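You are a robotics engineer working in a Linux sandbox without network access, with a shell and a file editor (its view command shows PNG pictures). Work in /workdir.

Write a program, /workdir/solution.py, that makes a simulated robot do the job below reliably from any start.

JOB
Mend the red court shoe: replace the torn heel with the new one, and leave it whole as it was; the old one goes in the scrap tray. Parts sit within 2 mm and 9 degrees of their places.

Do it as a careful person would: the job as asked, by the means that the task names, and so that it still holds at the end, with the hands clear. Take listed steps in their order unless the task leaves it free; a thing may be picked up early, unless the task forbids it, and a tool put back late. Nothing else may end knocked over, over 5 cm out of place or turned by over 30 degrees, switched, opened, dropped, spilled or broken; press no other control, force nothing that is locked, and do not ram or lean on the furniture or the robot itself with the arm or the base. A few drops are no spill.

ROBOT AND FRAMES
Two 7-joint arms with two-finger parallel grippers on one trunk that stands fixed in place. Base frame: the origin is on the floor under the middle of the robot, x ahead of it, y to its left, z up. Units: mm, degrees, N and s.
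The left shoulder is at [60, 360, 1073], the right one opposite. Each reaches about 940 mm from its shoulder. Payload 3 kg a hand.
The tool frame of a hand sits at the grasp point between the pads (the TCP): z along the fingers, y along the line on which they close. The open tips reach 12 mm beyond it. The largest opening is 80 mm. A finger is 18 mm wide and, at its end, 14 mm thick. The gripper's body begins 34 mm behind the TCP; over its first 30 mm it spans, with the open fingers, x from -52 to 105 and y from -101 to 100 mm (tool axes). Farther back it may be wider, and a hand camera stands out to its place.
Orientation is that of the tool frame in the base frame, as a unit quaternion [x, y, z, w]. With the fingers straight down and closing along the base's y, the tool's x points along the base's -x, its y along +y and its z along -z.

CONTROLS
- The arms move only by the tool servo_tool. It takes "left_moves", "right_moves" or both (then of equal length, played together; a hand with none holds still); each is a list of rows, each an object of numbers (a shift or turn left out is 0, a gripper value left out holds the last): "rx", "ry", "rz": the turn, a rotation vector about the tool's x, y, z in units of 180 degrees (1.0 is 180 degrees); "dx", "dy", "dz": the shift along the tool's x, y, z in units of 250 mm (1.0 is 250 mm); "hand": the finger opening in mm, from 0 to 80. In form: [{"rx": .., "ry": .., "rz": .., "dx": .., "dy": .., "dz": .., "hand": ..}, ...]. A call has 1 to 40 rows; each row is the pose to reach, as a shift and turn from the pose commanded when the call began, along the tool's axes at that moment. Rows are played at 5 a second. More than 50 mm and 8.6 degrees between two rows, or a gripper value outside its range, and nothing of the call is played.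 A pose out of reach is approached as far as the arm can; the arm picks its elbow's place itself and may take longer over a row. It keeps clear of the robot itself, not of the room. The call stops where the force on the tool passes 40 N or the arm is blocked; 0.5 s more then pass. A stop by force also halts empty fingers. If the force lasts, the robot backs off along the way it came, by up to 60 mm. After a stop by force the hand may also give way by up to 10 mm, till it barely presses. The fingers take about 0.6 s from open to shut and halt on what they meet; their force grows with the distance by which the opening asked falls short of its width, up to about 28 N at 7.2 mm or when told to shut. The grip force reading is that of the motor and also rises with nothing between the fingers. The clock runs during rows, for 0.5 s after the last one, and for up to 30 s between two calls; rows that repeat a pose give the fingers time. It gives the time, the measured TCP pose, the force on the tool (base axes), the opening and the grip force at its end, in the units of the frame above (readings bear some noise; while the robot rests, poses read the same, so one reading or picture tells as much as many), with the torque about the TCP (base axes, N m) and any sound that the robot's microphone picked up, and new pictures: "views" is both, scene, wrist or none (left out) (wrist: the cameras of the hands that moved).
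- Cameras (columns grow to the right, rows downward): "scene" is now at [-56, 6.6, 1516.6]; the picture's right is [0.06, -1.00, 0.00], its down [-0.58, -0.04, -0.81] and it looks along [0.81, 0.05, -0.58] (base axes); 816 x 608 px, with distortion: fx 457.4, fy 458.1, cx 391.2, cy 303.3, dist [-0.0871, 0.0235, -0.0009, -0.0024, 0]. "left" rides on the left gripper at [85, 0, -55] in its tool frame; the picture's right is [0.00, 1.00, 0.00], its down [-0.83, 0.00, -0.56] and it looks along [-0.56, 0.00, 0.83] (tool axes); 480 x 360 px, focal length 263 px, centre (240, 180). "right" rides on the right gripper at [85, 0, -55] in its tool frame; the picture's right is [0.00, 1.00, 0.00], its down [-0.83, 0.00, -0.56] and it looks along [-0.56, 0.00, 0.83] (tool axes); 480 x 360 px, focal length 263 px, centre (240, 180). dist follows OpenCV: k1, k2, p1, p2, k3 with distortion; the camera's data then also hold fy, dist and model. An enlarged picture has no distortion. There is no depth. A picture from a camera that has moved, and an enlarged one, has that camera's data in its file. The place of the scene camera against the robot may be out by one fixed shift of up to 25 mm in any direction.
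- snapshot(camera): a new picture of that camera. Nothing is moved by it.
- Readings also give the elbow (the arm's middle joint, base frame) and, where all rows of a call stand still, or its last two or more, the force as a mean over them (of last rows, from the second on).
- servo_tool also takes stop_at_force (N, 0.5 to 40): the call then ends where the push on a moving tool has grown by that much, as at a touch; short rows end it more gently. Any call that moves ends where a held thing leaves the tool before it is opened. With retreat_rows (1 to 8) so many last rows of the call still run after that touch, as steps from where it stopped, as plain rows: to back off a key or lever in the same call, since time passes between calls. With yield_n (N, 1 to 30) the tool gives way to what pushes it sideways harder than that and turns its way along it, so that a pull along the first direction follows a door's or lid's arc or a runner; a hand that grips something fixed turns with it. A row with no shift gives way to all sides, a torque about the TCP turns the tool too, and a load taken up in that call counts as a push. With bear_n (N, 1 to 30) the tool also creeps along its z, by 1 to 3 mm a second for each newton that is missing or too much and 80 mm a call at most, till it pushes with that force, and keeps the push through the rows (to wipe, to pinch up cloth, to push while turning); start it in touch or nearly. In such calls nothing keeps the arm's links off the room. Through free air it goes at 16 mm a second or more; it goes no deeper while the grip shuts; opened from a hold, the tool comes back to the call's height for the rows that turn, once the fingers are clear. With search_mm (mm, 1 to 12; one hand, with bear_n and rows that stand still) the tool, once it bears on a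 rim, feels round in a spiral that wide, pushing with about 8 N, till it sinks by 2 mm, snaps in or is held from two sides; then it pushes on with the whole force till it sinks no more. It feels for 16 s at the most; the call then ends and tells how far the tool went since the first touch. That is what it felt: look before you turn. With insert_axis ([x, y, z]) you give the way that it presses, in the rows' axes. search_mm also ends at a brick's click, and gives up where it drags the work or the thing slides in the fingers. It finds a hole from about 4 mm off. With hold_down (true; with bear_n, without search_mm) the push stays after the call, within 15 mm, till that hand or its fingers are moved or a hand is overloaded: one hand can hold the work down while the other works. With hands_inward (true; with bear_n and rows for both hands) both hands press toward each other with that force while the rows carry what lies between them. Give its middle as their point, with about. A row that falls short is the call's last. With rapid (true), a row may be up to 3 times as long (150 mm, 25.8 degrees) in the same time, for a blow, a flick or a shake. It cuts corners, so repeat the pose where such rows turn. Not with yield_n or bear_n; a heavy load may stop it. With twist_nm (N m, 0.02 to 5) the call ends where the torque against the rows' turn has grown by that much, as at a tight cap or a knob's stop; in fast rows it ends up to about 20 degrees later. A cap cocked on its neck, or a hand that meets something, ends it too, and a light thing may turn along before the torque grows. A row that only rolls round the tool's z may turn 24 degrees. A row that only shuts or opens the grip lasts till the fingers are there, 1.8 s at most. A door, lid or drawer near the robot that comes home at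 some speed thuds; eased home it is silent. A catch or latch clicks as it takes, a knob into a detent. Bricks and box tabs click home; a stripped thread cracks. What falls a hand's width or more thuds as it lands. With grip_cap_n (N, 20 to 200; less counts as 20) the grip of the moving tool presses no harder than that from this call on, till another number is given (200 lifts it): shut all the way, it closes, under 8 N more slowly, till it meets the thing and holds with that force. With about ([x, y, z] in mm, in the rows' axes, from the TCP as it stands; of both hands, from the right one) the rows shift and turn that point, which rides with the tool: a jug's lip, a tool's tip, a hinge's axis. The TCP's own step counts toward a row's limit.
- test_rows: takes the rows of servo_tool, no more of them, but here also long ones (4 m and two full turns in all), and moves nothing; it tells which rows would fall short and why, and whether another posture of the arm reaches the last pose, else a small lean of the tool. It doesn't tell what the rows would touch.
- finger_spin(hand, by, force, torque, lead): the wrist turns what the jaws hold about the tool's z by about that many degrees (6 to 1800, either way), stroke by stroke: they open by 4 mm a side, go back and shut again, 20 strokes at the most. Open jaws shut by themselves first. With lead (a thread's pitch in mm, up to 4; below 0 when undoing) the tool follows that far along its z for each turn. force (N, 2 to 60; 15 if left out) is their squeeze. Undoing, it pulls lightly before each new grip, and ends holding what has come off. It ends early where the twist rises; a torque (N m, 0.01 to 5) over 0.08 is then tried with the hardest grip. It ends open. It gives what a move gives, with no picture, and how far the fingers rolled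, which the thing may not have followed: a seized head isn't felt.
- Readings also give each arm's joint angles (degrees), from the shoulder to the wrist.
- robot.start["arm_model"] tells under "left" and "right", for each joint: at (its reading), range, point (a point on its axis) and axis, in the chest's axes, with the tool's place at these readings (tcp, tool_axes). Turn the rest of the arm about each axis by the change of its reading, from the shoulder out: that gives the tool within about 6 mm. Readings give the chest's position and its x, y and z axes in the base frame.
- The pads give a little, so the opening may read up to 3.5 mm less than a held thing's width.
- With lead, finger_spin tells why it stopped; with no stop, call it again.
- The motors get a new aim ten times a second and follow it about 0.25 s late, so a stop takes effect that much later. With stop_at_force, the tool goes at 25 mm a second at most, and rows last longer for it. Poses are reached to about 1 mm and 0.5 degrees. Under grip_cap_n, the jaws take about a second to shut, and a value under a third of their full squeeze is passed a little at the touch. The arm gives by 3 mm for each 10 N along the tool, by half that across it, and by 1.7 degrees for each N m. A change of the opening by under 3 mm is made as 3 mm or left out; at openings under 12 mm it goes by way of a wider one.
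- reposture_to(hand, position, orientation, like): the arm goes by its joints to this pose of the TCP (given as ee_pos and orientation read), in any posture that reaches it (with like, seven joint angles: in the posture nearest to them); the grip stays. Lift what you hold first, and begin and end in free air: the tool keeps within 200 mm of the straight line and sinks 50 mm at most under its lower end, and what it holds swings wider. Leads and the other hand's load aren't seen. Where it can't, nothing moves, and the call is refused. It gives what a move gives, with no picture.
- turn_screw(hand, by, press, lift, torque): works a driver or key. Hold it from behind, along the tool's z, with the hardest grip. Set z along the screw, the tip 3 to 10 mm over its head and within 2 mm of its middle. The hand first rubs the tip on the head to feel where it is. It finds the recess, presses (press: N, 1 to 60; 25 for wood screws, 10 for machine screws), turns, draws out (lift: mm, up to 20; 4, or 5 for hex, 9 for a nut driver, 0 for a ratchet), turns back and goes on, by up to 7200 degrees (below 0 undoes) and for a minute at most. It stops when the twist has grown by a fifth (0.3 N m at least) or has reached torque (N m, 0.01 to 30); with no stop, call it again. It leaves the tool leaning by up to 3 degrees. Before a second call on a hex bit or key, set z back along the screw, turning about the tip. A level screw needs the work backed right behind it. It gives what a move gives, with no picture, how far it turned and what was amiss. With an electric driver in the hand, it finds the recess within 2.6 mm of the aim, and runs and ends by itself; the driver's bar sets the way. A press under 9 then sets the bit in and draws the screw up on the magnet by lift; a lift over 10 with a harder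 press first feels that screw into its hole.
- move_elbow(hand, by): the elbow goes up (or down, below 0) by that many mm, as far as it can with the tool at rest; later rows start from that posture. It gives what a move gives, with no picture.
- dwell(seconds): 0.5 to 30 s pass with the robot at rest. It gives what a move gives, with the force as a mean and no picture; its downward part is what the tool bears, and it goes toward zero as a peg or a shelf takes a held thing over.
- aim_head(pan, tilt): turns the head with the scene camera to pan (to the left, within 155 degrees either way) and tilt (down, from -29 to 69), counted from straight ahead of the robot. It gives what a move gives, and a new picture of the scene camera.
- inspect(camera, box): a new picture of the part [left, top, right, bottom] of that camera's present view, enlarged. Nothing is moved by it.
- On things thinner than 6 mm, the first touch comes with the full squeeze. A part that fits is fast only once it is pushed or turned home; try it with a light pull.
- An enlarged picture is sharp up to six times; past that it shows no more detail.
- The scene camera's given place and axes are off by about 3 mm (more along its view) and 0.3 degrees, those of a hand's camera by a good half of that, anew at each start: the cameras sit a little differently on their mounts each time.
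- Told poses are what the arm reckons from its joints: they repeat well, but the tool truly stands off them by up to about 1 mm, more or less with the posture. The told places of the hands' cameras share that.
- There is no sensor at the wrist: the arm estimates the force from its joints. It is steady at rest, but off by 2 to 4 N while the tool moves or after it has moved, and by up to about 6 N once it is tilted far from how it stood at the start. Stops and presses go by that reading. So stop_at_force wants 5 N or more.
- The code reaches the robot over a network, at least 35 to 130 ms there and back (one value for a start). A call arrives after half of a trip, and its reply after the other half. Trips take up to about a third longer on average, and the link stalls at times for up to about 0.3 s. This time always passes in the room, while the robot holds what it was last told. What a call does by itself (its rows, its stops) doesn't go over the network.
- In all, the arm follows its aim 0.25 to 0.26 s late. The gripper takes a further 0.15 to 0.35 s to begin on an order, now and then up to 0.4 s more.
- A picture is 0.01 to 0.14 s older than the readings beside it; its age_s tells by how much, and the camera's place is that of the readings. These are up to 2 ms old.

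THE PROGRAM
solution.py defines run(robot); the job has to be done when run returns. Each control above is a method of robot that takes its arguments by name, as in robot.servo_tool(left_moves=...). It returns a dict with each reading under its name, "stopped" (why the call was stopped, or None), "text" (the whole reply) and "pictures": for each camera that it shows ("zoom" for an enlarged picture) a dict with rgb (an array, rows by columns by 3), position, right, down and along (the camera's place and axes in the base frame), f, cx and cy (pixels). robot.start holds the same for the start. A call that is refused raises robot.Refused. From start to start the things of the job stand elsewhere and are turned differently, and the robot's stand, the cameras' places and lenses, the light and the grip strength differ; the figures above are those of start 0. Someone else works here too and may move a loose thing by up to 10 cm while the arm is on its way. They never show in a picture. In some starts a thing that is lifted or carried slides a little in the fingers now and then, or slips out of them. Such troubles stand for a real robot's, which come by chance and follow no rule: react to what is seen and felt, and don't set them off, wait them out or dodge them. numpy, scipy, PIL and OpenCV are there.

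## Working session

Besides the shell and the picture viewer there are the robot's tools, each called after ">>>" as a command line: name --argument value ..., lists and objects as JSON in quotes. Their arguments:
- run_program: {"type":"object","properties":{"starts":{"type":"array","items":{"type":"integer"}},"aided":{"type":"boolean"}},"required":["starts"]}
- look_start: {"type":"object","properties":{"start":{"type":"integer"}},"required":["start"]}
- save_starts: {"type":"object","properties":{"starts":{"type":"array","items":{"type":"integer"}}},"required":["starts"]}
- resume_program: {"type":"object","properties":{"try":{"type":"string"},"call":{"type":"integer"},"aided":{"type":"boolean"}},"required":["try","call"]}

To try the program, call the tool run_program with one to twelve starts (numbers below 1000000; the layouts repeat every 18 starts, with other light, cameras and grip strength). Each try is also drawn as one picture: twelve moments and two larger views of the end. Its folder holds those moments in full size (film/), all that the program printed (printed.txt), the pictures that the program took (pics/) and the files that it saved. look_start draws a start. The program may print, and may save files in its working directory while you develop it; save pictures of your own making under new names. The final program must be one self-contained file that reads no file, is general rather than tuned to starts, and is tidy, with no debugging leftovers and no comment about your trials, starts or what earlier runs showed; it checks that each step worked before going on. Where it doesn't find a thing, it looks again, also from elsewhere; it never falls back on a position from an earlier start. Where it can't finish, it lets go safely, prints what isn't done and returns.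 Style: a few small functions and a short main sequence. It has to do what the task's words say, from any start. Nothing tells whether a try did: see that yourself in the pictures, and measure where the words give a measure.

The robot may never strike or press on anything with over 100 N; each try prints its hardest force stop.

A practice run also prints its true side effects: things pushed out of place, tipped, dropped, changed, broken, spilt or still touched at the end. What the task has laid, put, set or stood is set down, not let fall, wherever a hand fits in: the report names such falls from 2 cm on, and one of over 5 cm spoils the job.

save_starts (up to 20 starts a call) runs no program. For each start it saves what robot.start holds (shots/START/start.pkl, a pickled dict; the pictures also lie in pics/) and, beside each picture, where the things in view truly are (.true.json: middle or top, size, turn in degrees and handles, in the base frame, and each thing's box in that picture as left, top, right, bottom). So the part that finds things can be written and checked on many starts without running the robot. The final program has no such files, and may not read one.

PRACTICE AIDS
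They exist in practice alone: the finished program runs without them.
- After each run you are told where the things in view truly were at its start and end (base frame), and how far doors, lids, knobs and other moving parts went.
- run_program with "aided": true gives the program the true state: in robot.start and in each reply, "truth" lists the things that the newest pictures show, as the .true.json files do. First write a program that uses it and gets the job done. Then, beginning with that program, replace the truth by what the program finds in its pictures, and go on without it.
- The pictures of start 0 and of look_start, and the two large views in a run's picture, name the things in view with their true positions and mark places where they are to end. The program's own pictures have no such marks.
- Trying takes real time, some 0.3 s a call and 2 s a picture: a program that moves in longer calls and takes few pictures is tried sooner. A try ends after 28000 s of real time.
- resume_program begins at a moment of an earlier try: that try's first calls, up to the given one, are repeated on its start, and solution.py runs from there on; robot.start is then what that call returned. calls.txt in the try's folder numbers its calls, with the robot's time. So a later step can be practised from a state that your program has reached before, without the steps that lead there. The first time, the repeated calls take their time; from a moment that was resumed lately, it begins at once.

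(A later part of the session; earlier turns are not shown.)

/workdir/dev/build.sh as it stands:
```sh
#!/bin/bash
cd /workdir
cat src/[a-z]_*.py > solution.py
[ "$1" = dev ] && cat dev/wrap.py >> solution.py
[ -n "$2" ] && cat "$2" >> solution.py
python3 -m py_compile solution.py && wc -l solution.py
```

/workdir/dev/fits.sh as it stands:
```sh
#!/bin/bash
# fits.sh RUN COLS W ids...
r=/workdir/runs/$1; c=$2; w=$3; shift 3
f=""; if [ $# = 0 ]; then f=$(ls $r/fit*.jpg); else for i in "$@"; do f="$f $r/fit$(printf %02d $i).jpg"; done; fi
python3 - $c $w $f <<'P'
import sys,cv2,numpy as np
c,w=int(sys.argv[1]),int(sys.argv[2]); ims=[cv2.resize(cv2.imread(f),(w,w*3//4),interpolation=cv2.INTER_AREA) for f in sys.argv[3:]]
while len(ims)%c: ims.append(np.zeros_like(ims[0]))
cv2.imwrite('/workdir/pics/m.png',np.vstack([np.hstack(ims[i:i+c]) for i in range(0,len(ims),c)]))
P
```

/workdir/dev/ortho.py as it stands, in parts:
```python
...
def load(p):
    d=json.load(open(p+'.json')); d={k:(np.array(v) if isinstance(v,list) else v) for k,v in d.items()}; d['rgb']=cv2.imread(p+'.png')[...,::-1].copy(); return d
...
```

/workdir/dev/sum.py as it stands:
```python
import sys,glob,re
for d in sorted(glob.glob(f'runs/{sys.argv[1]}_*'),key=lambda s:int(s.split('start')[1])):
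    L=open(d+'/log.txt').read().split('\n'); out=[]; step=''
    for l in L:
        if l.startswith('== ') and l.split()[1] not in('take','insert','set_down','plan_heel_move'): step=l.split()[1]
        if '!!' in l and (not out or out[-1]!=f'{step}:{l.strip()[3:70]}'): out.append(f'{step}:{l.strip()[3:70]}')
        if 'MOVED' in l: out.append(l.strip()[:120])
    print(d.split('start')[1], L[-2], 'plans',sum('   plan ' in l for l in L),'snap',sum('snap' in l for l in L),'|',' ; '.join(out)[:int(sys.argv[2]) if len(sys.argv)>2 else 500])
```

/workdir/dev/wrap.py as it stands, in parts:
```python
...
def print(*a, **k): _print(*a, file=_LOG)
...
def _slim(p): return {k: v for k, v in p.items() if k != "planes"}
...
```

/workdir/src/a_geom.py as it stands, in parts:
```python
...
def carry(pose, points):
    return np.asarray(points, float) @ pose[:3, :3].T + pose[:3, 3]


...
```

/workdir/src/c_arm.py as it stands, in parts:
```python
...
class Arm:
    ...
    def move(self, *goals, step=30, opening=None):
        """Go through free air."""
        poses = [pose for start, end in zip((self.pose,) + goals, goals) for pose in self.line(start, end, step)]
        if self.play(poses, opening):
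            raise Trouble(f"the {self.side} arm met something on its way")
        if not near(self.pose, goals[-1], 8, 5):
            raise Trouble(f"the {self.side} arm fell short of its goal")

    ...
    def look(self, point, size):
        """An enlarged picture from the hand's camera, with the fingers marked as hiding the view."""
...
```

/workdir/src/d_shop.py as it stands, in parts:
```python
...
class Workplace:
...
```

>>> run_program --starts '[19,20,21,22,23,24,25,26,27,28,29,30]' --aided true

```text
start 19: the program ran to its end; ended at 234 s after 117 calls; force stops 0; side effects: none; picture: runs/016_start19/film.png
truly, at the start (base frame, mm): new heel middle [719.0, 233.0, 873.0], turned -90.0 degrees; small heel tip middle [761.0, -27.0, 1006.0], turned 90.0 degrees; torn heel middle [761.0, -26.0, 984.0], turned 90.0 degrees; scrap tray top [731.0, -136.0, 854.0], turned -87.0 degrees; red court shoe middle [762.0, 65.0, 945.0], turned 90.0 degrees; scrap tray middle [731.0, -136.0, 864.0], turned -87.0 degrees; drilled block middle [656.0, 93.0, 862.0], turned -93.0 degrees
truly, at the end (base frame, mm): new heel middle [763.0, -26.0, 984.0], turned 91.0 degrees; small heel tip middle [763.0, -27.0, 1006.0], turned 91.0 degrees; torn heel middle [732.0, -140.0, 877.0], turned 75.0 degrees; scrap tray top [731.0, -136.0, 854.0], turned -87.0 degrees
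truly, parts that move: top stock chest drawer slides from 0 (shut) to 343 (open) mm: 0 at the start, 0 to 0 on the way, 0 at the end; second stock chest drawer slides from 0 (shut) to 343 (open) mm: 0 at the start, 0 to 0 on the way, 0 at the end

start 20: the program ran to its end; ended at 131 s after 66 calls; force stops 0; side effects: re heel is still touched; picture: runs/016_start20/film.png
truly, at the start (base frame, mm): new heel middle [614.0, 83.0, 873.0], turned 123.0 degrees; small heel tip middle [711.0, -77.0, 1006.0], turned 90.0 degrees; torn heel middle [711.0, -76.0, 984.0], turned 90.0 degrees; scrap tray top [665.0, -190.0, 854.0], turned -91.0 degrees; red court shoe middle [712.0, 15.0, 945.0], turned 90.0 degrees; scrap tray middle [665.0, -190.0, 864.0], turned -91.0 degrees; drilled block middle [620.0, -58.0, 862.0], turned -76.0 degrees; leaflet middle [880.0, 47.0, 983.0], turned -88.0 degrees
truly, at the end (base frame, mm): new heel middle [712.0, -78.0, 1071.0], turned 90.0 degrees; small heel tip middle [620.0, -58.0, 872.0], turned -2.0 degrees; torn heel middle [665.0, -190.0, 877.0], turned 75.0 degrees; scrap tray top [665.0, -190.0, 854.0], turned -91.0 degrees; red court shoe middle [712.0, 14.0, 945.0], turned 90.0 degrees; drilled block middle [620.0, -58.0, 862.0], turned -76.0 degrees; leaflet middle [880.0, 47.0, 983.0], turned -88.0 degrees; scrap tray middle [665.0, -190.0, 864.0], turned -91.0 degrees; top stock chest drawer middle [705.0, 100.0, 723.0], slid to 0.0 (shut 0.0, open 343.0)
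truly, parts that move: top stock chest drawer slides from 0 (shut) to 343 (open) mm: 0 at the start, 0 to 0 on the way, 0 at the end; second stock chest drawer slides from 0 (shut) to 343 (open) mm: 0 at the start, 0 to 0 on the way, 0 at the end
EXC Astray('the post is not where it was')

start 21: the program ran to its end; ended at 201 s after 111 calls; force stops 0; side effects: none; picture: runs/016_start21/film.png
truly, at the start (base frame, mm): new heel middle [606.0, 148.0, 873.0], turned -50.0 degrees; small heel tip middle [711.0, -27.0, 1006.0], turned 90.0 degrees; torn heel middle [711.0, -26.0, 984.0], turned 90.0 degrees; scrap tray top [679.0, -135.0, 854.0], turned -89.0 degrees; red court shoe middle [712.0, 65.0, 945.0], turned 90.0 degrees; drilled block middle [607.0, 59.0, 862.0], turned -66.0 degrees; scrap tray middle [679.0, -135.0, 864.0], turned -89.0 degrees; leaflet middle [873.0, 107.0, 983.0], turned -90.0 degrees
truly, at the end (base frame, mm): new heel middle [713.0, -26.0, 984.0], turned 91.0 degrees; small heel tip middle [714.0, -27.0, 1015.0], turned 89.0 degrees; torn heel middle [681.0, -137.0, 877.0], turned 60.0 degrees; scrap tray top [679.0, -135.0, 854.0], turned -89.0 degrees
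truly, parts that move: top stock chest drawer slides from 0 (shut) to 343 (open) mm: 0 at the start, 0 to 0 on the way, 0 at the end; second stock chest drawer slides from 0 (shut) to 343 (open) mm: 0 at the start, 0 to 0 on the way, 0 at the end

start 22: the program ran to its end; ended at 119 s after 63 calls; force stops 0; side effects: none; picture: runs/016_start22/film.png
truly, at the start (base frame, mm): new heel middle [676.0, 137.0, 873.0], turned -27.0 degrees; small heel tip middle [711.0, -176.0, 1006.0], turned 90.0 degrees; torn heel middle [711.0, -176.0, 984.0], turned 90.0 degrees; scrap tray top [702.0, -279.0, 854.0], turned -86.0 degrees; red court shoe middle [712.0, -85.0, 945.0], turned 90.0 degrees; drilled block middle [606.0, -144.0, 862.0], turned -67.0 degrees
truly, at the end (base frame, mm): new heel middle [724.0, 76.0, 873.0], turned -21.0 degrees; small heel tip middle [606.0, -144.0, 872.0], turned -1.0 degrees; torn heel middle [703.0, -282.0, 877.0], turned 61.0 degrees; scrap tray top [702.0, -279.0, 854.0], turned -86.0 degrees; scrap tray middle [702.0, -279.0, 864.0], turned -86.0 degrees; drilled block middle [606.0, -144.0, 862.0], turned -67.0 degrees
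truly, parts that move: top stock chest drawer slides from 0 (shut) to 343 (open) mm: 0 at the start, 0 to 0 on the way, 0 at the end; second stock chest drawer slides from 0 (shut) to 343 (open) mm: 0 at the start, 0 to 0 on the way, 0 at the end
EXC Trouble('there is no room for a hand at the new heel')

start 23: the program ran to its end; ended at 82 s after 46 calls; force stops 0; side effects: none; picture: runs/016_start23/film.png
truly, at the start (base frame, mm): new heel middle [729.0, 179.0, 873.0], turned -50.0 degrees; small heel tip middle [711.0, -177.0, 1006.0], turned 90.0 degrees; torn heel middle [711.0, -176.0, 984.0], turned 90.0 degrees; scrap tray top [643.0, -291.0, 854.0], turned -95.0 degrees; scrap tray middle [643.0, -291.0, 864.0], turned -95.0 degrees
truly, at the end (base frame, mm): new heel middle [729.0, 179.0, 873.0], turned -50.0 degrees; small heel tip middle [597.0, -151.0, 872.0], turned 1.0 degrees; torn heel middle [711.0, -176.0, 984.0], turned 91.0 degrees; scrap tray top [643.0, -291.0, 854.0], turned -95.0 degrees; scrap tray middle [643.0, -291.0, 864.0], turned -95.0 degrees; drilled block middle [598.0, -150.0, 862.0], turned -73.0 degrees
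truly, parts that move: top stock chest drawer slides from 0 (shut) to 343 (open) mm: 0 at the start, 0 to 0 on the way, 0 at the end; second stock chest drawer slides from 0 (shut) to 343 (open) mm: 0 at the start, 0 to 0 on the way, 0 at the end
EXC Trouble('the scrap tray is not to be seen')

start 24: the program ran to its end; ended at 187 s after 97 calls; force stops 0; side effects: none; picture: runs/016_start24/film.png
truly, at the start (base frame, mm): new heel middle [725.0, 230.0, 873.0], turned 80.0 degrees; small heel tip middle [761.0, -77.0, 1006.0], turned 90.0 degrees; torn heel middle [761.0, -76.0, 984.0], turned 90.0 degrees; scrap tray top [713.0, -185.0, 854.0], turned -81.0 degrees; scrap tray middle [713.0, -185.0, 864.0], turned -81.0 degrees; red court shoe middle [762.0, 15.0, 945.0], turned 90.0 degrees; drilled block middle [666.0, 1.0, 862.0], turned -111.0 degrees
truly, at the end (base frame, mm): new heel middle [761.0, -77.0, 984.0], turned 89.0 degrees; small heel tip middle [761.0, -77.0, 1006.0], turned 91.0 degrees; torn heel middle [712.0, -187.0, 877.0], turned 75.0 degrees; scrap tray top [713.0, -185.0, 854.0], turned -81.0 degrees
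truly, parts that move: top stock chest drawer slides from 0 (shut) to 343 (open) mm: 0 at the start, 0 to 0 on the way, 0 at the end; second stock chest drawer slides from 0 (shut) to 343 (open) mm: 0 at the start, 0 to 0 on the way, 0 at the end

start 25: the program ran to its end; ended at 202 s after 111 calls; force stops 0; side effects: re heel is still touched; picture: runs/016_start25/film.png
truly, at the start (base frame, mm): new heel middle [639.0, 225.0, 873.0], turned 131.0 degrees; small heel tip middle [711.0, -77.0, 1006.0], turned 90.0 degrees; torn heel middle [711.0, -76.0, 984.0], turned 90.0 degrees; scrap tray top [674.0, -186.0, 854.0], turned -97.0 degrees; red court shoe middle [712.0, 15.0, 945.0], turned 90.0 degrees; drilled block middle [607.0, 46.0, 862.0], turned -67.0 degrees
truly, at the end (base frame, mm): new heel middle [708.0, -77.0, 1061.0], turned 95.0 degrees; small heel tip middle [607.0, 46.0, 872.0], turned 0.0 degrees; torn heel middle [673.0, -197.0, 877.0], turned 75.0 degrees; scrap tray top [674.0, -186.0, 854.0], turned -97.0 degrees; red court shoe middle [712.0, 15.0, 945.0], turned 90.0 degrees; leaflet middle [878.0, -21.0, 983.0], turned -90.0 degrees; scrap tray middle [674.0, -186.0, 864.0], turned -97.0 degrees; drilled block middle [607.0, 46.0, 862.0], turned -67.0 degrees; top stock chest drawer middle [705.0, 100.0, 723.0], slid to 0.0 (shut 0.0, open 343.0)
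truly, parts that move: top stock chest drawer slides from 0 (shut) to 343 (open) mm: 0 at the start, 0 to 0 on the way, 0 at the end; second stock chest drawer slides from 0 (shut) to 343 (open) mm: 0 at the start, 0 to 0 on the way, 0 at the end
EXC Astray('the new heel does not go into its place')

start 26: the program ran to its end; ended at 165 s after 97 calls; force stops 0; side effects: re heel is still touched; picture: runs/016_start26/film.png
truly, at the start (base frame, mm): new heel middle [608.0, 148.0, 873.0], turned 38.0 degrees; small heel tip middle [711.0, -77.0, 1006.0], turned 90.0 degrees; torn heel middle [711.0, -76.0, 984.0], turned 90.0 degrees; scrap tray top [655.0, -185.0, 854.0], turned -95.0 degrees; red court shoe middle [712.0, 15.0, 945.0], turned 90.0 degrees; scrap tray middle [655.0, -185.0, 864.0], turned -95.0 degrees
truly, at the end (base frame, mm): new heel middle [709.0, -76.0, 1061.0], turned 97.0 degrees; small heel tip middle [616.0, 20.0, 872.0], turned 0.0 degrees; torn heel middle [653.0, -193.0, 877.0], turned 75.0 degrees; scrap tray top [655.0, -185.0, 854.0], turned -95.0 degrees; red court shoe middle [712.0, 15.0, 945.0], turned 90.0 degrees; leaflet middle [879.0, -12.0, 983.0], turned -93.0 degrees; scrap tray middle [655.0, -185.0, 864.0], turned -95.0 degrees; drilled block middle [616.0, 19.0, 862.0], turned -116.0 degrees; top stock chest drawer middle [705.0, 100.0, 723.0], slid to 0.0 (shut 0.0, open 343.0)
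truly, parts that move: top stock chest drawer slides from 0 (shut) to 343 (open) mm: 0 at the start, 0 to 0 on the way, 0 at the end; second stock chest drawer slides from 0 (shut) to 343 (open) mm: 0 at the start, 0 to 0 on the way, 0 at the end
EXC Astray('the new heel does not go into its place')

start 27: the program ran to its end; ended at 190 s after 97 calls; force stops 0; side effects: none; picture: runs/016_start27/film.png
truly, at the start (base frame, mm): new heel middle [683.0, 289.0, 873.0], turned 65.0 degrees; small heel tip middle [711.0, -27.0, 1006.0], turned 90.0 degrees; torn heel middle [711.0, -26.0, 984.0], turned 90.0 degrees; scrap tray top [637.0, -130.0, 854.0], turned -91.0 degrees; red court shoe middle [712.0, 65.0, 945.0], turned 90.0 degrees; drilled block middle [602.0, 101.0, 862.0], turned -69.0 degrees
truly, at the end (base frame, mm): new heel middle [711.0, -26.0, 984.0], turned 90.0 degrees; small heel tip middle [711.0, -27.0, 1006.0], turned 91.0 degrees; torn heel middle [638.0, -130.0, 877.0], turned 90.0 degrees; scrap tray top [637.0, -130.0, 854.0], turned -91.0 degrees
truly, parts that move: top stock chest drawer slides from 0 (shut) to 343 (open) mm: 0 at the start, 0 to 0 on the way, 0 at the end; second stock chest drawer slides from 0 (shut) to 343 (open) mm: 0 at the start, 0 to 0 on the way, 0 at the end

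start 28: the program ran to its end; ended at 119 s after 61 calls; force stops 0; side effects: none; picture: runs/016_start28/film.png
truly, at the start (base frame, mm): new heel middle [693.0, 215.0, 873.0], turned 75.0 degrees; small heel tip middle [761.0, -77.0, 1006.0], turned 90.0 degrees; torn heel middle [761.0, -76.0, 984.0], turned 90.0 degrees; scrap tray top [724.0, -190.0, 854.0], turned -94.0 degrees; red court shoe middle [762.0, 15.0, 945.0], turned 90.0 degrees; drilled block middle [654.0, -59.0, 862.0], turned -75.0 degrees; scrap tray middle [724.0, -190.0, 864.0], turned -94.0 degrees
truly, at the end (base frame, mm): new heel middle [693.0, 213.0, 873.0], turned 74.0 degrees; small heel tip middle [653.0, -59.0, 872.0], turned 0.0 degrees; torn heel middle [723.0, -194.0, 877.0], turned 60.0 degrees; scrap tray top [724.0, -190.0, 854.0], turned -94.0 degrees; red court shoe middle [762.0, 15.0, 945.0], turned 90.0 degrees; top stock chest drawer middle [755.0, 100.0, 723.0], slid to 0.0 (shut 0.0, open 343.0); leaflet middle [944.0, 92.0, 983.0], turned -92.0 degrees; drilled block middle [653.0, -59.0, 862.0], turned -75.0 degrees; second stock chest drawer middle [755.0, 100.0, 547.0], slid to 0.0 (shut 0.0, open 343.0); scrap tray middle [724.0, -190.0, 864.0], turned -94.0 degrees
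truly, parts that move: top stock chest drawer slides from 0 (shut) to 343 (open) mm: 0 at the start, 0 to 0 on the way, 0 at the end; second stock chest drawer slides from 0 (shut) to 343 (open) mm: 0 at the start, 0 to 0 on the way, 0 at the end
DROPPED the new heel slipped out of the left hand

start 29: the program ran to its end; ended at 219 s after 113 calls; force stops 0; side effects: none; picture: runs/016_start29/film.png
truly, at the start (base frame, mm): new heel middle [719.0, 189.0, 873.0], turned 87.0 degrees; small heel tip middle [761.0, -77.0, 1006.0], turned 90.0 degrees; torn heel middle [761.0, -76.0, 984.0], turned 90.0 degrees; scrap tray top [722.0, -192.0, 854.0], turned -96.0 degrees; red court shoe middle [762.0, 15.0, 945.0], turned 90.0 degrees
truly, at the end (base frame, mm): new heel middle [760.0, -76.0, 984.0], turned 90.0 degrees; small heel tip middle [760.0, -77.0, 1006.0], turned 90.0 degrees; torn heel middle [721.0, -196.0, 877.0], turned 60.0 degrees; scrap tray top [722.0, -192.0, 854.0], turned -96.0 degrees
truly, parts that move: top stock chest drawer slides from 0 (shut) to 343 (open) mm: 0 at the start, 0 to 0 on the way, 0 at the end; second stock chest drawer slides from 0 (shut) to 343 (open) mm: 0 at the start, 0 to 0 on the way, 0 at the end

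start 30: the program ran to its end; ended at 134 s after 71 calls; force stops 0; side effects: none; picture: runs/016_start30/film.png
truly, at the start (base frame, mm): new heel middle [710.0, 162.0, 873.0], turned 54.0 degrees; small heel tip middle [761.0, -126.0, 1006.0], turned 90.0 degrees; torn heel middle [761.0, -126.0, 984.0], turned 90.0 degrees; scrap tray top [736.0, -233.0, 854.0], turned -94.0 degrees; red court shoe middle [762.0, -35.0, 945.0], turned 90.0 degrees
truly, at the end (base frame, mm): new heel middle [690.0, 182.0, 873.0], turned 26.0 degrees; small heel tip middle [650.0, -96.0, 872.0], turned 0.0 degrees; torn heel middle [736.0, -241.0, 877.0], turned 75.0 degrees; scrap tray top [736.0, -233.0, 854.0], turned -94.0 degrees; red court shoe middle [762.0, -35.0, 945.0], turned 91.0 degrees; top stock chest drawer middle [755.0, 50.0, 723.0], slid to 0.0 (shut 0.0, open 343.0); drilled block middle [650.0, -97.0, 862.0], turned -83.0 degrees; leaflet middle [931.0, -49.0, 983.0], turned -89.0 degrees; scrap tray middle [736.0, -233.0, 864.0], turned -94.0 degrees; second stock chest drawer middle [755.0, 50.0, 547.0], slid to 0.0 (shut 0.0, open 343.0)
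truly, parts that move: top stock chest drawer slides from 0 (shut) to 343 (open) mm: 0 at the start, 0 to 0 on the way, 0 at the end; second stock chest drawer slides from 0 (shut) to 343 (open) mm: 0 at the start, 0 to 0 on the way, 0 at the end
DROPPED the new heel slipped out of the left hand
```

```bash
cd /workdir && python3 dev/sum.py 016; grep -c HELD runs/016_*/log.txt | tr '\n' ' '; echo; for s in 25; do sed -n '/fit_new_heel/,$p' runs/016_start$s/log.txt | grep -v "^ search\|^  File\|^    " | cut -c1-190 | head -50; done
```

```text
19 calls 117 time 233.5 plans 3 snap 1 | MOVED new heel @49 [719.0, 233.0, 873.0] y-90.0 -> @50 [742.0, 307.0, 873.0] y-88.0 t0 ; fit_new_heel:Astray the new heel is not where it was
20 calls 66 time 131.3 plans 2 snap 0 | fit_new_heel:Astray the post is not where it was
21 calls 111 time 201.4 plans 1 snap 0 | 
22 calls 63 time 119.3 plans 1 snap 0 | MOVED new heel @58 [676.0, 137.0, 873.0] y-27.0 -> @59 [715.0, 87.0, 873.0] y-20.0 t0 ; fit_new_heel:Astray the new heel is not where it was ; MOVED new heel @60 [717.0, 85.0, 873.0] y-20.0 -> @61 [724.0, 76.0, 873.0] y-21.0 t0 ; fit_new_heel:Trouble there is no room for a hand at the new heel
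23 calls 46 time 81.5 plans 0 snap 0 | scrap_torn_heel:Trouble the scrap tray is not to be seen
24 calls 97 time 187.0 plans 1 snap 1 | 
25 calls 111 time 202.0 plans 2 snap 0 | fit_new_heel:Astray the new heel does not go into its place
26 calls 97 time 164.7 plans 1 snap 0 | fit_new_heel:Astray the new heel does not go into its place
27 calls 97 time 189.7 plans 1 snap 1 | 
28 calls 61 time 119.0 plans 1 snap 0 | fit_new_heel:Dropped the new heel slipped out of the left hand
29 calls 113 time 218.5 plans 2 snap 1 | 
30 calls 71 time 134.0 plans 1 snap 0 | fit_new_heel:Dropped the new heel slipped out of the left hand
runs/016_start19/log.txt:8 runs/016_start20/log.txt:4 runs/016_start21/log.txt:10 runs/016_start22/log.txt:5 runs/016_start23/log.txt:2 runs/016_start24/log.txt:4 runs/016_start25/log.txt:8 runs/016_start26/log.txt:7 runs/016_start27/log.txt:4 runs/016_start28/log.txt:4 runs/016_start29/log.txt:9 runs/016_start30/log.txt:6 
== fit_new_heel #48 t100
== plan_heel_move #48 t100
   plan left turn 180 goal [591.5 205.6 897.9] ypr [104.8  -0.2  -0. ]
 refine new heel share 0.98 [639.2 222.7 894.8] ypr [129.6  -0.3  -0. ] truth@53 [639. 225. 873.] y131 t0 [14, 15] 
== take #53 t109
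   #54 t111 l n2 g [636.9 226.1 914.4] F [2.2 1.5 0.2] w 59.8  
   #55 t114 l n12 g6 [635.6 226.5 894.2] F [ 1.7  0.2 -0.7] w 59.8  
   #56 t116 l n5 g [635.6 226.5 894.3] F [ 1.8  0.2 -0.7] w 31.0  
   #57 t118 HELD new heel [   4.8    0.1   20.6    0.  -178.6] hand z 939
 refine new heel share 0.70 [639.4 221.5 936.4] ypr [132.5  -6.    0.1] truth@58 [638. 224. 918.] y131 t0 [16] in tool [-5.   0.   1.5] -> [-4.6 -0.4  4.5]
   #59 t121 HELD new heel [   4.3    0.2   20.5    6.  -178.8] hand z 945
== set_down #59 t121
   #61 t126 l n23 g6 [591.7 212.  894.6] F [ 2.2  1.2 -0.4] w 31.0 stopped in row 21 (left hand): the force on the tool changed by as muc 
   #61 t126 HELD new heel [   6.2    0.2   21.1    0.  -177.9] hand z 895
   #62 t128 l n5 g [591.7 211.9 894.6] F [ 2.3  1.1 -0.6] w 47.1  
== plan_heel_move #63 t130
   plan left turn -90 goal [ 710.5  -75.2 1007.9] ypr [89.8 -0.2  0. ]
 refine new heel share 0.99 [593.9 206.1 895.1] ypr [103.6  -0.1   0.4] truth@67 [593. 208. 873.] y104 t0 [17, 18] 
== take #67 t136
   #68 t138 l n2 g [588.9 205.1 915. ] F [ 2.7  0.6 -0.4] w 60.1  
   #69 t141 l n12 g6 [589.9 205.4 894.3] F [ 1.9  1.  -0.3] w 60.1  
   #70 t143 l n5 g [589.9 205.5 894.4] F [ 1.5  1.2 -0.2] w 30.4  
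   #71 t145 HELD new heel [ 4.3  0.3 21.1  0.  90.5] hand z 939
 refine new heel share 0.79 [594.2 204.7 939.6] ypr [104.2  -0.1   0. ] truth@72 [593. 206. 918.] y104 t0 [19] in tool [-4.  -0.   0.8] -> [-4.4 -1.3  1.2]
 refine post share 0.84 [ 710.7  -77.8 1007.4] ypr [90.3 -0.2  0.4] truth@76 [ 673. -197.  877.] y75 t0 [21, 22] 
== insert #76 t151
 refine new heel share 0.68 [ 711.8  -77.1 1092.6] ypr [86.7  1.6 -1.9] truth@77 [ 710.  -76. 1073.] y90 t0 [23] in tool [-4.4 -1.3  1.2] -> [-4.9 -0.9  2.9]
   #78 t153 HELD new heel [ 4.3 -0.2 21.   3.  91.2] hand z 1065
   #80 t156 l n25 g5 [ 705.7  -77.7 1051. ] F [ 2.3  1.  -0.3] w 30.1 stopped in row 9 (left hand): the force on the tool changed by as much 
   #80 t156 HELD new heel [ 3.4  0.1 20.   3.  92. ] hand z 1051
 refine new heel share 0.65 [ 711.5  -76.6 1077.3] ypr [89.7  0.7 -2.2] truth@82 [ 708.  -76. 1059.] y94 t3 [24] in tool [-4.9 -0.9  2.9] -> [-5.7 -0.3  4.7]
   #85 t163 l n25 g5 [ 702.5  -78.2 1051.3] F [ 1.8 -0.2  1.3] w 30.1 stopped in row 10 (left hand): the force on the tool changed by as muc 
 refine new heel share 0.62 [ 709.1  -77.4 1077.7] ypr [90.1 -0.1  0.7] truth@87 [ 704.  -77. 1060.] y94 t3 [25] in tool [-5.7 -0.3  4.7] -> [-6.  -0.1  5.2]
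   #90 t170 l n25 g5 [ 705.   -78.7 1051.1] F [1.6 0.5 0.2] w 30.1 stopped in row 11 (left hand): the force on the tool changed by as muc 
 refine new heel share 0.63 [ 712.6  -77.9 1077.9] ypr [90.2 -0.1  0.5] truth@92 [ 708.  -77. 1061.] y95 t3 [26] in tool [-6.  -0.1  5.2] -> [-6.1 -0.4  5.6]
   #95 t178 l n25 g5 [ 703.1  -79.1 1051.4] F [ 2.   1.2 -0.1] w 30.1 stopped in row 11 (left hand): the force on the tool changed by as muc 
 refine new heel share 0.67 [ 710.7  -78.2 1077.8] ypr [90.8 -0.5  0.7] truth@97 [ 706.  -78. 1061.] y95 t4 [27] in tool [-6.1 -0.4  5.6] -> [-6.3 -0.1  5.8]
   #100 t185 l n25 g5 [ 703.   -76.7 1051.3] F [1.7 0.6 0.7] w 30.1 stopped in row 11 (left hand): the force on the tool changed by as muc 
 refine new heel share 0.67 [ 710.4  -76.7 1078.1] ypr [90.4 -0.6  0.4] truth@102 [ 705.  -76. 1061.] y95 t4 [28] in tool [-6.3 -0.1  5.8] -> [-6.5 -0.3  5.8]
   #105 t192 l n25 g5 [ 699.4  -78.3 1051.1] F [2.5 0.4 0.9] w 30.1 stopped in row 11 (left hand): the force on the tool changed by as muc 
 refine new heel share 0.65 [ 707.7  -77.5 1078.5] ypr [89.9  0.1  0.5] truth@107 [ 702.  -77. 1062.] y94 t3 [29] in tool [-6.5 -0.3  5.8] -> [-6.6 -0.3  5.8]
   #110 t200 l n25 g5 [ 705.6  -78.2 1051.1] F [ 1.4 -0.4 -0.1] w 30.1 stopped in row 12 (left hand): the force on the tool changed by as muc 
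   !! Astray the new heel does not go into its place
   !! Astray the new heel does not go into its place
Traceback (most recent call last):
<run_path>.Astray: the new heel does not go into its place
calls 111 time 202.0
```

```bash
cd /workdir && dev/fits.sh 016_start25 3 480 16 19 23 24 26 29 && cp pics/m.png pics/m1.png; for s in 26; do sed -n '/fit_new_heel/,$p' runs/016_start$s/log.txt | grep -v "^ search\|^  File\|^    " | cut -c1-190 | head -22; done; sed -n '/fit_new_heel/,$p' runs/016_start20/log.txt | grep  post | cut -c1-190 | head -3;  sed -n '/fit_tip/,$p' runs/016_start21/log.txt | grep -v "^ search" | cut -c1-190
```

```text
== fit_new_heel #48 t96
== plan_heel_move #48 t96
   plan left turn -90 goal [ 710.5  -77.9 1009.8] ypr [90.1 -0.1  0. ]
 refine new heel share 0.98 [607.3 151.7 897.8] ypr [39.3 -0.   0.4] truth@53 [608. 148. 873.] y38 t0 [13, 14] 
== take #53 t106
   #54 t107 l n2 g [604.3 155.  917.2] F [0.2 1.2 1.2] w 60.2  
   #55 t110 l n11 g6 [604.3 154.8 896.9] F [0.6 1.5 1. ] w 60.2  
   #56 t112 l n5 g [604.3 154.8 897.1] F [0.6 1.7 1.6] w 29.0  
   #57 t113 HELD new heel [ 2.1 -1.2 25.5  1.  91. ] hand z 942
 refine new heel share 0.83 [607.  152.8 943. ] ypr [40.1  1.   0.2] truth@58 [608. 149. 918.] y40 t1 [15] in tool [-4.3  0.   1. ] -> [-3.9  0.5  0.9]
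   #59 t117 HELD new heel [ 2.   0.2 25.2  1.  93.1] hand z 1115
 refine post share 0.86 [ 708.1  -76.5 1010.4] ypr [90.3  0.1  0.3] truth@62 [ 653. -193.  877.] y75 t0 [17, 18] 
== insert #62 t119
 refine new heel share 0.63 [ 711.5  -76.8 1092.4] ypr [88.   0.5 -0.2] truth@63 [ 713.  -77. 1071.] y92 t1 [19] in tool [-3.9  0.5  0.9] -> [-4.1  0.9  5. ]
   #66 t124 l n25 g5 [ 703.   -77.9 1055. ] F [ 0.2 -0.4  1.6] w 28.6 stopped in row 10 (left hand): the force on the tool changed by as muc 
 refine new heel share 0.72 [ 708.9  -75.2 1081.2] ypr [89.5  0.8 -1.9] truth@68 [ 709.  -76. 1060.] y94 t1 [20] in tool [-4.1  0.9  5. ] -> [-5.1  1.4  5.4]
   #69 t126 HELD new heel [ 2.4  0.5 25.2  4.  93.8] hand z 1070
   #71 t130 l n25 g5 [ 699.6  -78.2 1055.6] F [-0.3 -0.8  0.9] w 28.6 stopped in row 10 (left hand): the force on the tool changed by as muc 
 refine new heel share 0.67 [ 707.   -77.5 1080.7] ypr [89.3 -0.2  0.2] truth@73 [ 706.  -77. 1060.] y95 t4 [21] in tool [-5.1  1.4  5.4] -> [-5.4  1.   5.9]
   #76 t136 l n25 g5 [ 703.   -78.6 1055.8] F [-1.3 -0.3  1. ] w 28.6 stopped in row 10 (left hand): the force on the tool changed by as muc 
 refine new heel share 0.63 [ 709.1  -76.4 1081.5] ypr [90.3  0.4  0.5] truth@78 [ 708.  -76. 1060.] y96 t4 [22] in tool [-5.4  1.   5.9] -> [-5.6  0.7  5.6]
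   #81 t143 l n25 g5 [ 701.4  -79.4 1055.8] F [-0.6  0.2  0.1] w 28.6 stopped in row 10 (left hand): the force on the tool changed by as muc 
 search post r8 score 0.23 [ 710.6  -77.9 1006.2] ypr [90.1 -0.1 -0. ] truth@64 [ 665. -190.  877.] y75 t0 pic 19
 refine post share 0.48 [ 710.8  -77.9 1006. ] ypr [90.7  0.2  0.3] truth@66 [ 665. -190.  877.] y75 t0 [20, 21] 
   !! Astray the post is not where it was
== fit_tip #84 t154
 refine heel tip share 0.95 [607.5  58.1 870.4] ypr [-1.3  0.3 -0.2] truth@88 [606.  57. 872.] y-1 t0 [22, 23] 
   #89 t162 r n4 g [609.1  57.7 902.6] F [ 1.4 -0.8  0.2] w 0.0  
   #90 t164 r n20 g5 [608.7  57.9 896.6] F [-2.1 -0.3  1.3] w 0.0 stopped in row 9 (right hand): the force on the tool changed by as muc 
== take #91 t165
   #92 t166 r n2 g [609.   58.6 910.4] F [-0.9 -0.7  0.1] w 44.2  
   #93 t169 r n12 g6 [609.2  57.5 888.5] F [ 1.3 -0.3  1.4] w 44.2  
   #94 t171 r n5 g [609.1  57.5 888.5] F [ 1.4 -0.3  1.7] w 24.1  
   #95 t174 HELD heel tip [ 6.1 -0.9 15.   2.   0.2] hand z 934
   #96 t178 HELD heel tip [ 8.  -0.  14.8  2.   0.3] hand z 1083
 refine post's bore share 1.00 [ 711.6  -25.3 1004.9] ypr [90.  -0.1 -0.1]  [24, 25] 
== insert #99 t180
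 refine heel tip share 0.90 [ 711.9  -23.4 1044.8] ypr [90.9 -2.6 -0.9] truth@100 [ 712.  -28. 1048.] y90 t2 [26] in tool [ 5.3  0.  17.4] -> [ 4.5 -0.1 18.7]
   #101 t181 HELD heel tip [ 8.4 -0.4 15.1  0.  -0. ] hand z 1046
   #103 t184 r n18 g5 [ 711.6  -24.6 1033.8] F [-0.3 -0.4  1.3] w 25.2 stopped in row 8 (right hand): the force on the tool changed by as muc 
   #104 t190 r n25 g20 [ 711.6  -20.1 1023.6] F [-0.5  1.9  1.6] w 25.2 stopped in row 25 (right hand): the force on the tool changed by as mu 
   #104 t190 HELD heel tip [10.3 -0.5  6.9 37.  -1.2] hand z 1024
   #105 t192 r n5 g [ 712.1  -21.9 1022.6] F [-0.4  1.5  0.9] w 41.1  
 refine heel tip share 0.52 [ 713.5  -24.7 1007.2] ypr [85.5 -0.2 -0.1] truth@110 [ 714.  -27. 1015.] y89 t41 [28, 29] 
calls 111 time 201.4
```

View /workdir/pics/m1.png

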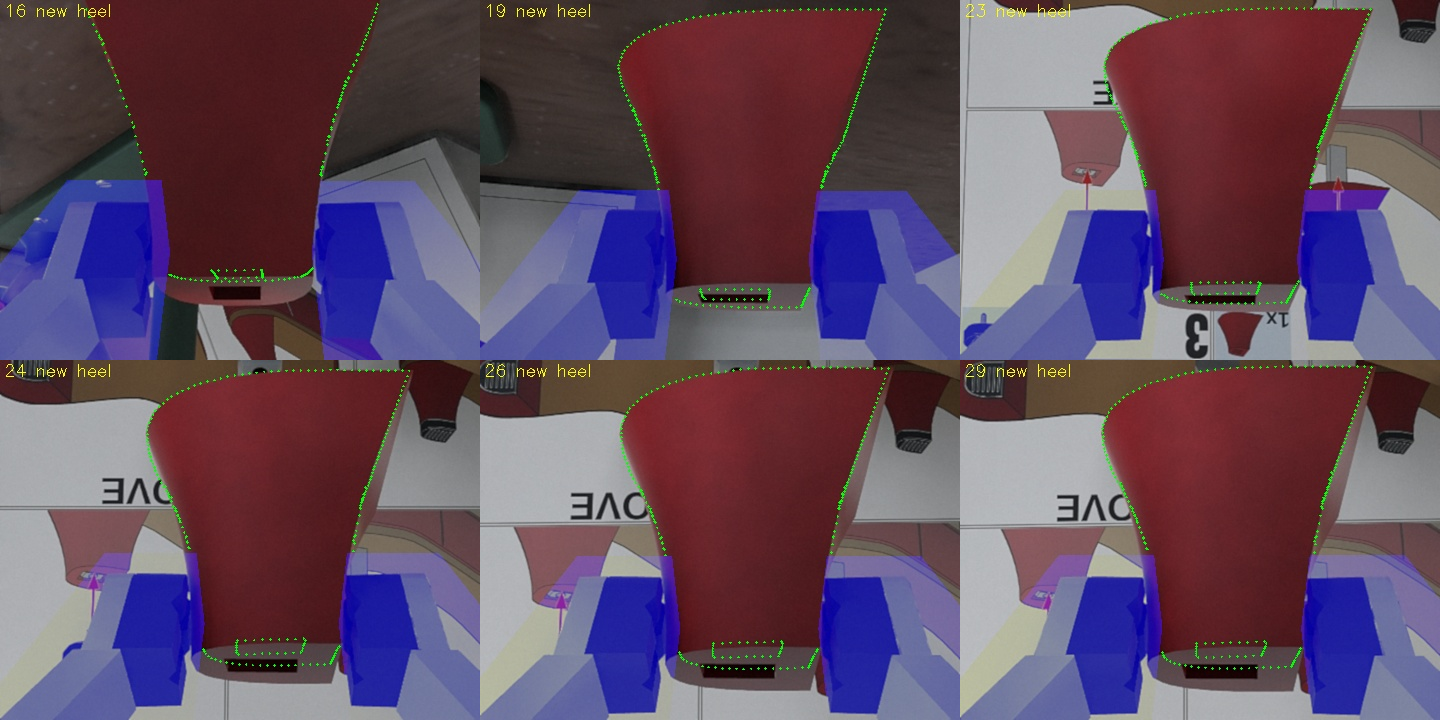

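```bash
cd /workdir && python3 - <<'E'
import cv2,numpy as np,json
ims=[cv2.imread(f'shots/{i}/pics/000_{s}.png') for i,s in ((0,'left'),(3,'right'),(5,'left'),(8,'right'))]
cv2.imwrite('pics/m.png',np.vstack([np.hstack(ims[:2]),np.hstack(ims[2:])]))
for i in range(6):
    for s in 'left','right':
        j=json.load(open(f'shots/{i}/pics/000_{s}.json')); print(i,s,{k:v for k,v in j.items() if k in('f','cx','cy','fy','dist','model')})
E
```

```text
0 left {'f': 263.3, 'cx': 240.0, 'cy': 180.0}
0 right {'f': 263.3, 'cx': 240.0, 'cy': 180.0}
1 left {'f': 263.3, 'cx': 240.0, 'cy': 180.0}
1 right {'f': 263.3, 'cx': 240.0, 'cy': 180.0}
2 left {'f': 263.3, 'cx': 240.0, 'cy': 180.0}
2 right {'f': 263.3, 'cx': 240.0, 'cy': 180.0}
3 left {'f': 263.3, 'cx': 240.0, 'cy': 180.0}
3 right {'f': 263.3, 'cx': 240.0, 'cy': 180.0}
4 left {'f': 263.3, 'cx': 240.0, 'cy': 180.0}
4 right {'f': 263.3, 'cx': 240.0, 'cy': 180.0}
5 left {'f': 263.3, 'cx': 240.0, 'cy': 180.0}
5 right {'f': 263.3, 'cx': 240.0, 'cy': 180.0}
```

View /workdir/pics/m.png

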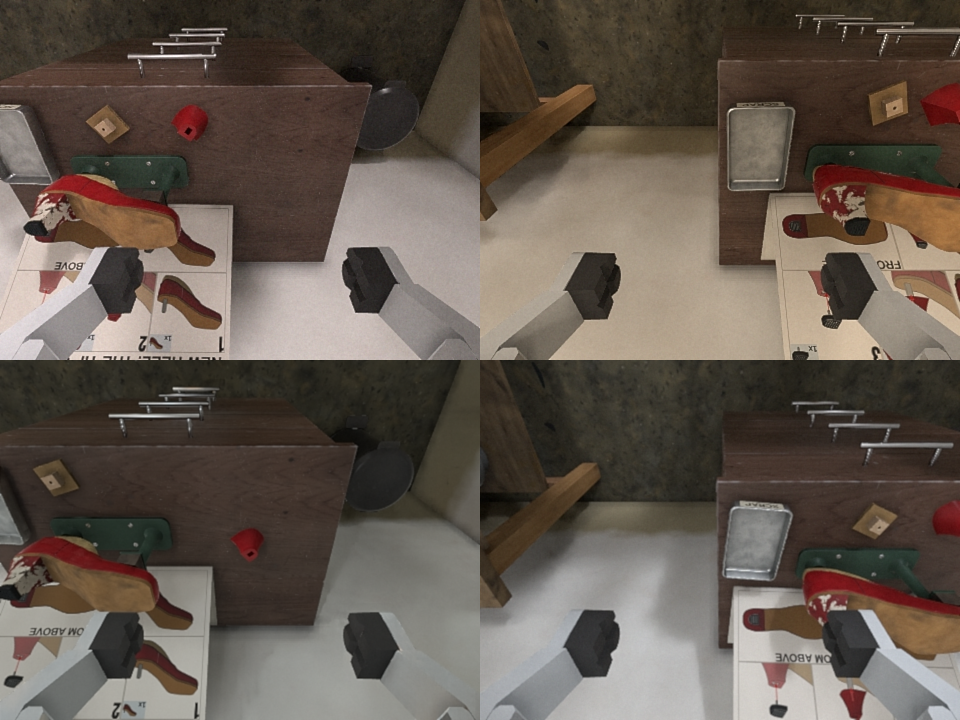

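```bash
cd /workdir && cat > dev/x2.py <<'E'

def _custom(robot):
    work = Workplace(robot); out = {}
    for arm in work.left, work.right:
        arm.move(arm.rest)
        out[arm.side] = _slim(arm.look(carry(arm.pose, (9, 0, 0)), 50)), arm.pose, arm.width
        out[arm.side + "1"] = _slim(arm.look(carry(arm.pose, (9, 45, 0)), 20)), arm.pose, arm.width
        out[arm.side + "2"] = _slim(arm.look(carry(arm.pose, (9, -45, 0)), 20)), arm.pose, arm.width
    pickle.dump(out, open("fing.pkl", "wb"))
E
dev/build.sh dev dev/x2.py
```

```text
825 solution.py
```

>>> run_program --starts '[21,26]' --aided true

```text
start 21: the program ran to its end; ended at 5 s after 8 calls; force stops 0; side effects: none; picture: runs/017_start21/film.png
truly, at the start (base frame, mm): new heel middle [606.0, 148.0, 873.0], turned -50.0 degrees; small heel tip middle [711.0, -27.0, 1006.0], turned 90.0 degrees; torn heel middle [711.0, -26.0, 984.0], turned 90.0 degrees; scrap tray top [679.0, -135.0, 854.0], turned -89.0 degrees; red court shoe middle [712.0, 65.0, 945.0], turned 90.0 degrees; drilled block middle [607.0, 59.0, 862.0], turned -66.0 degrees; scrap tray middle [679.0, -135.0, 864.0], turned -89.0 degrees; leaflet middle [873.0, 107.0, 983.0], turned -90.0 degrees
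truly, at the end (base frame, mm): new heel middle [606.0, 148.0, 873.0], turned -50.0 degrees; small heel tip middle [711.0, -27.0, 1006.0], turned 90.0 degrees; torn heel middle [711.0, -26.0, 984.0], turned 90.0 degrees; scrap tray top [679.0, -135.0, 854.0], turned -89.0 degrees

start 26: the program ran to its end; ended at 5 s after 8 calls; force stops 0; side effects: none; picture: runs/017_start26/film.png
truly, at the start (base frame, mm): new heel middle [608.0, 148.0, 873.0], turned 38.0 degrees; small heel tip middle [711.0, -77.0, 1006.0], turned 90.0 degrees; torn heel middle [711.0, -76.0, 984.0], turned 90.0 degrees; scrap tray top [655.0, -185.0, 854.0], turned -95.0 degrees; red court shoe middle [712.0, 15.0, 945.0], turned 90.0 degrees; scrap tray middle [655.0, -185.0, 864.0], turned -95.0 degrees
truly, at the end (base frame, mm): new heel middle [608.0, 148.0, 873.0], turned 38.0 degrees; small heel tip middle [711.0, -77.0, 1006.0], turned 90.0 degrees; torn heel middle [711.0, -76.0, 984.0], turned 90.0 degrees; scrap tray top [655.0, -185.0, 854.0], turned -95.0 degrees; scrap tray middle [655.0, -185.0, 864.0], turned -95.0 degrees
```

```bash
cd /workdir && python3 - <<'E'
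import cv2,numpy as np,pickle
a=pickle.load(open('runs/017_start21/fing.pkl','rb')); b=pickle.load(open('runs/017_start26/fing.pkl','rb'))
ims=[d[k][0]['rgb'] for d in(a,b) for k in ('right','right2','left1')]
print([i.shape for i in ims])
cv2.imwrite('pics/m.png',cv2.resize(np.vstack([np.hstack(ims[:3]),np.hstack(ims[3:])]),(1500,750),interpolation=cv2.INTER_AREA)[...,::-1])
E
```

```text
[(360, 480, 3), (360, 480, 3), (360, 480, 3), (360, 480, 3), (360, 480, 3), (360, 480, 3)]
```

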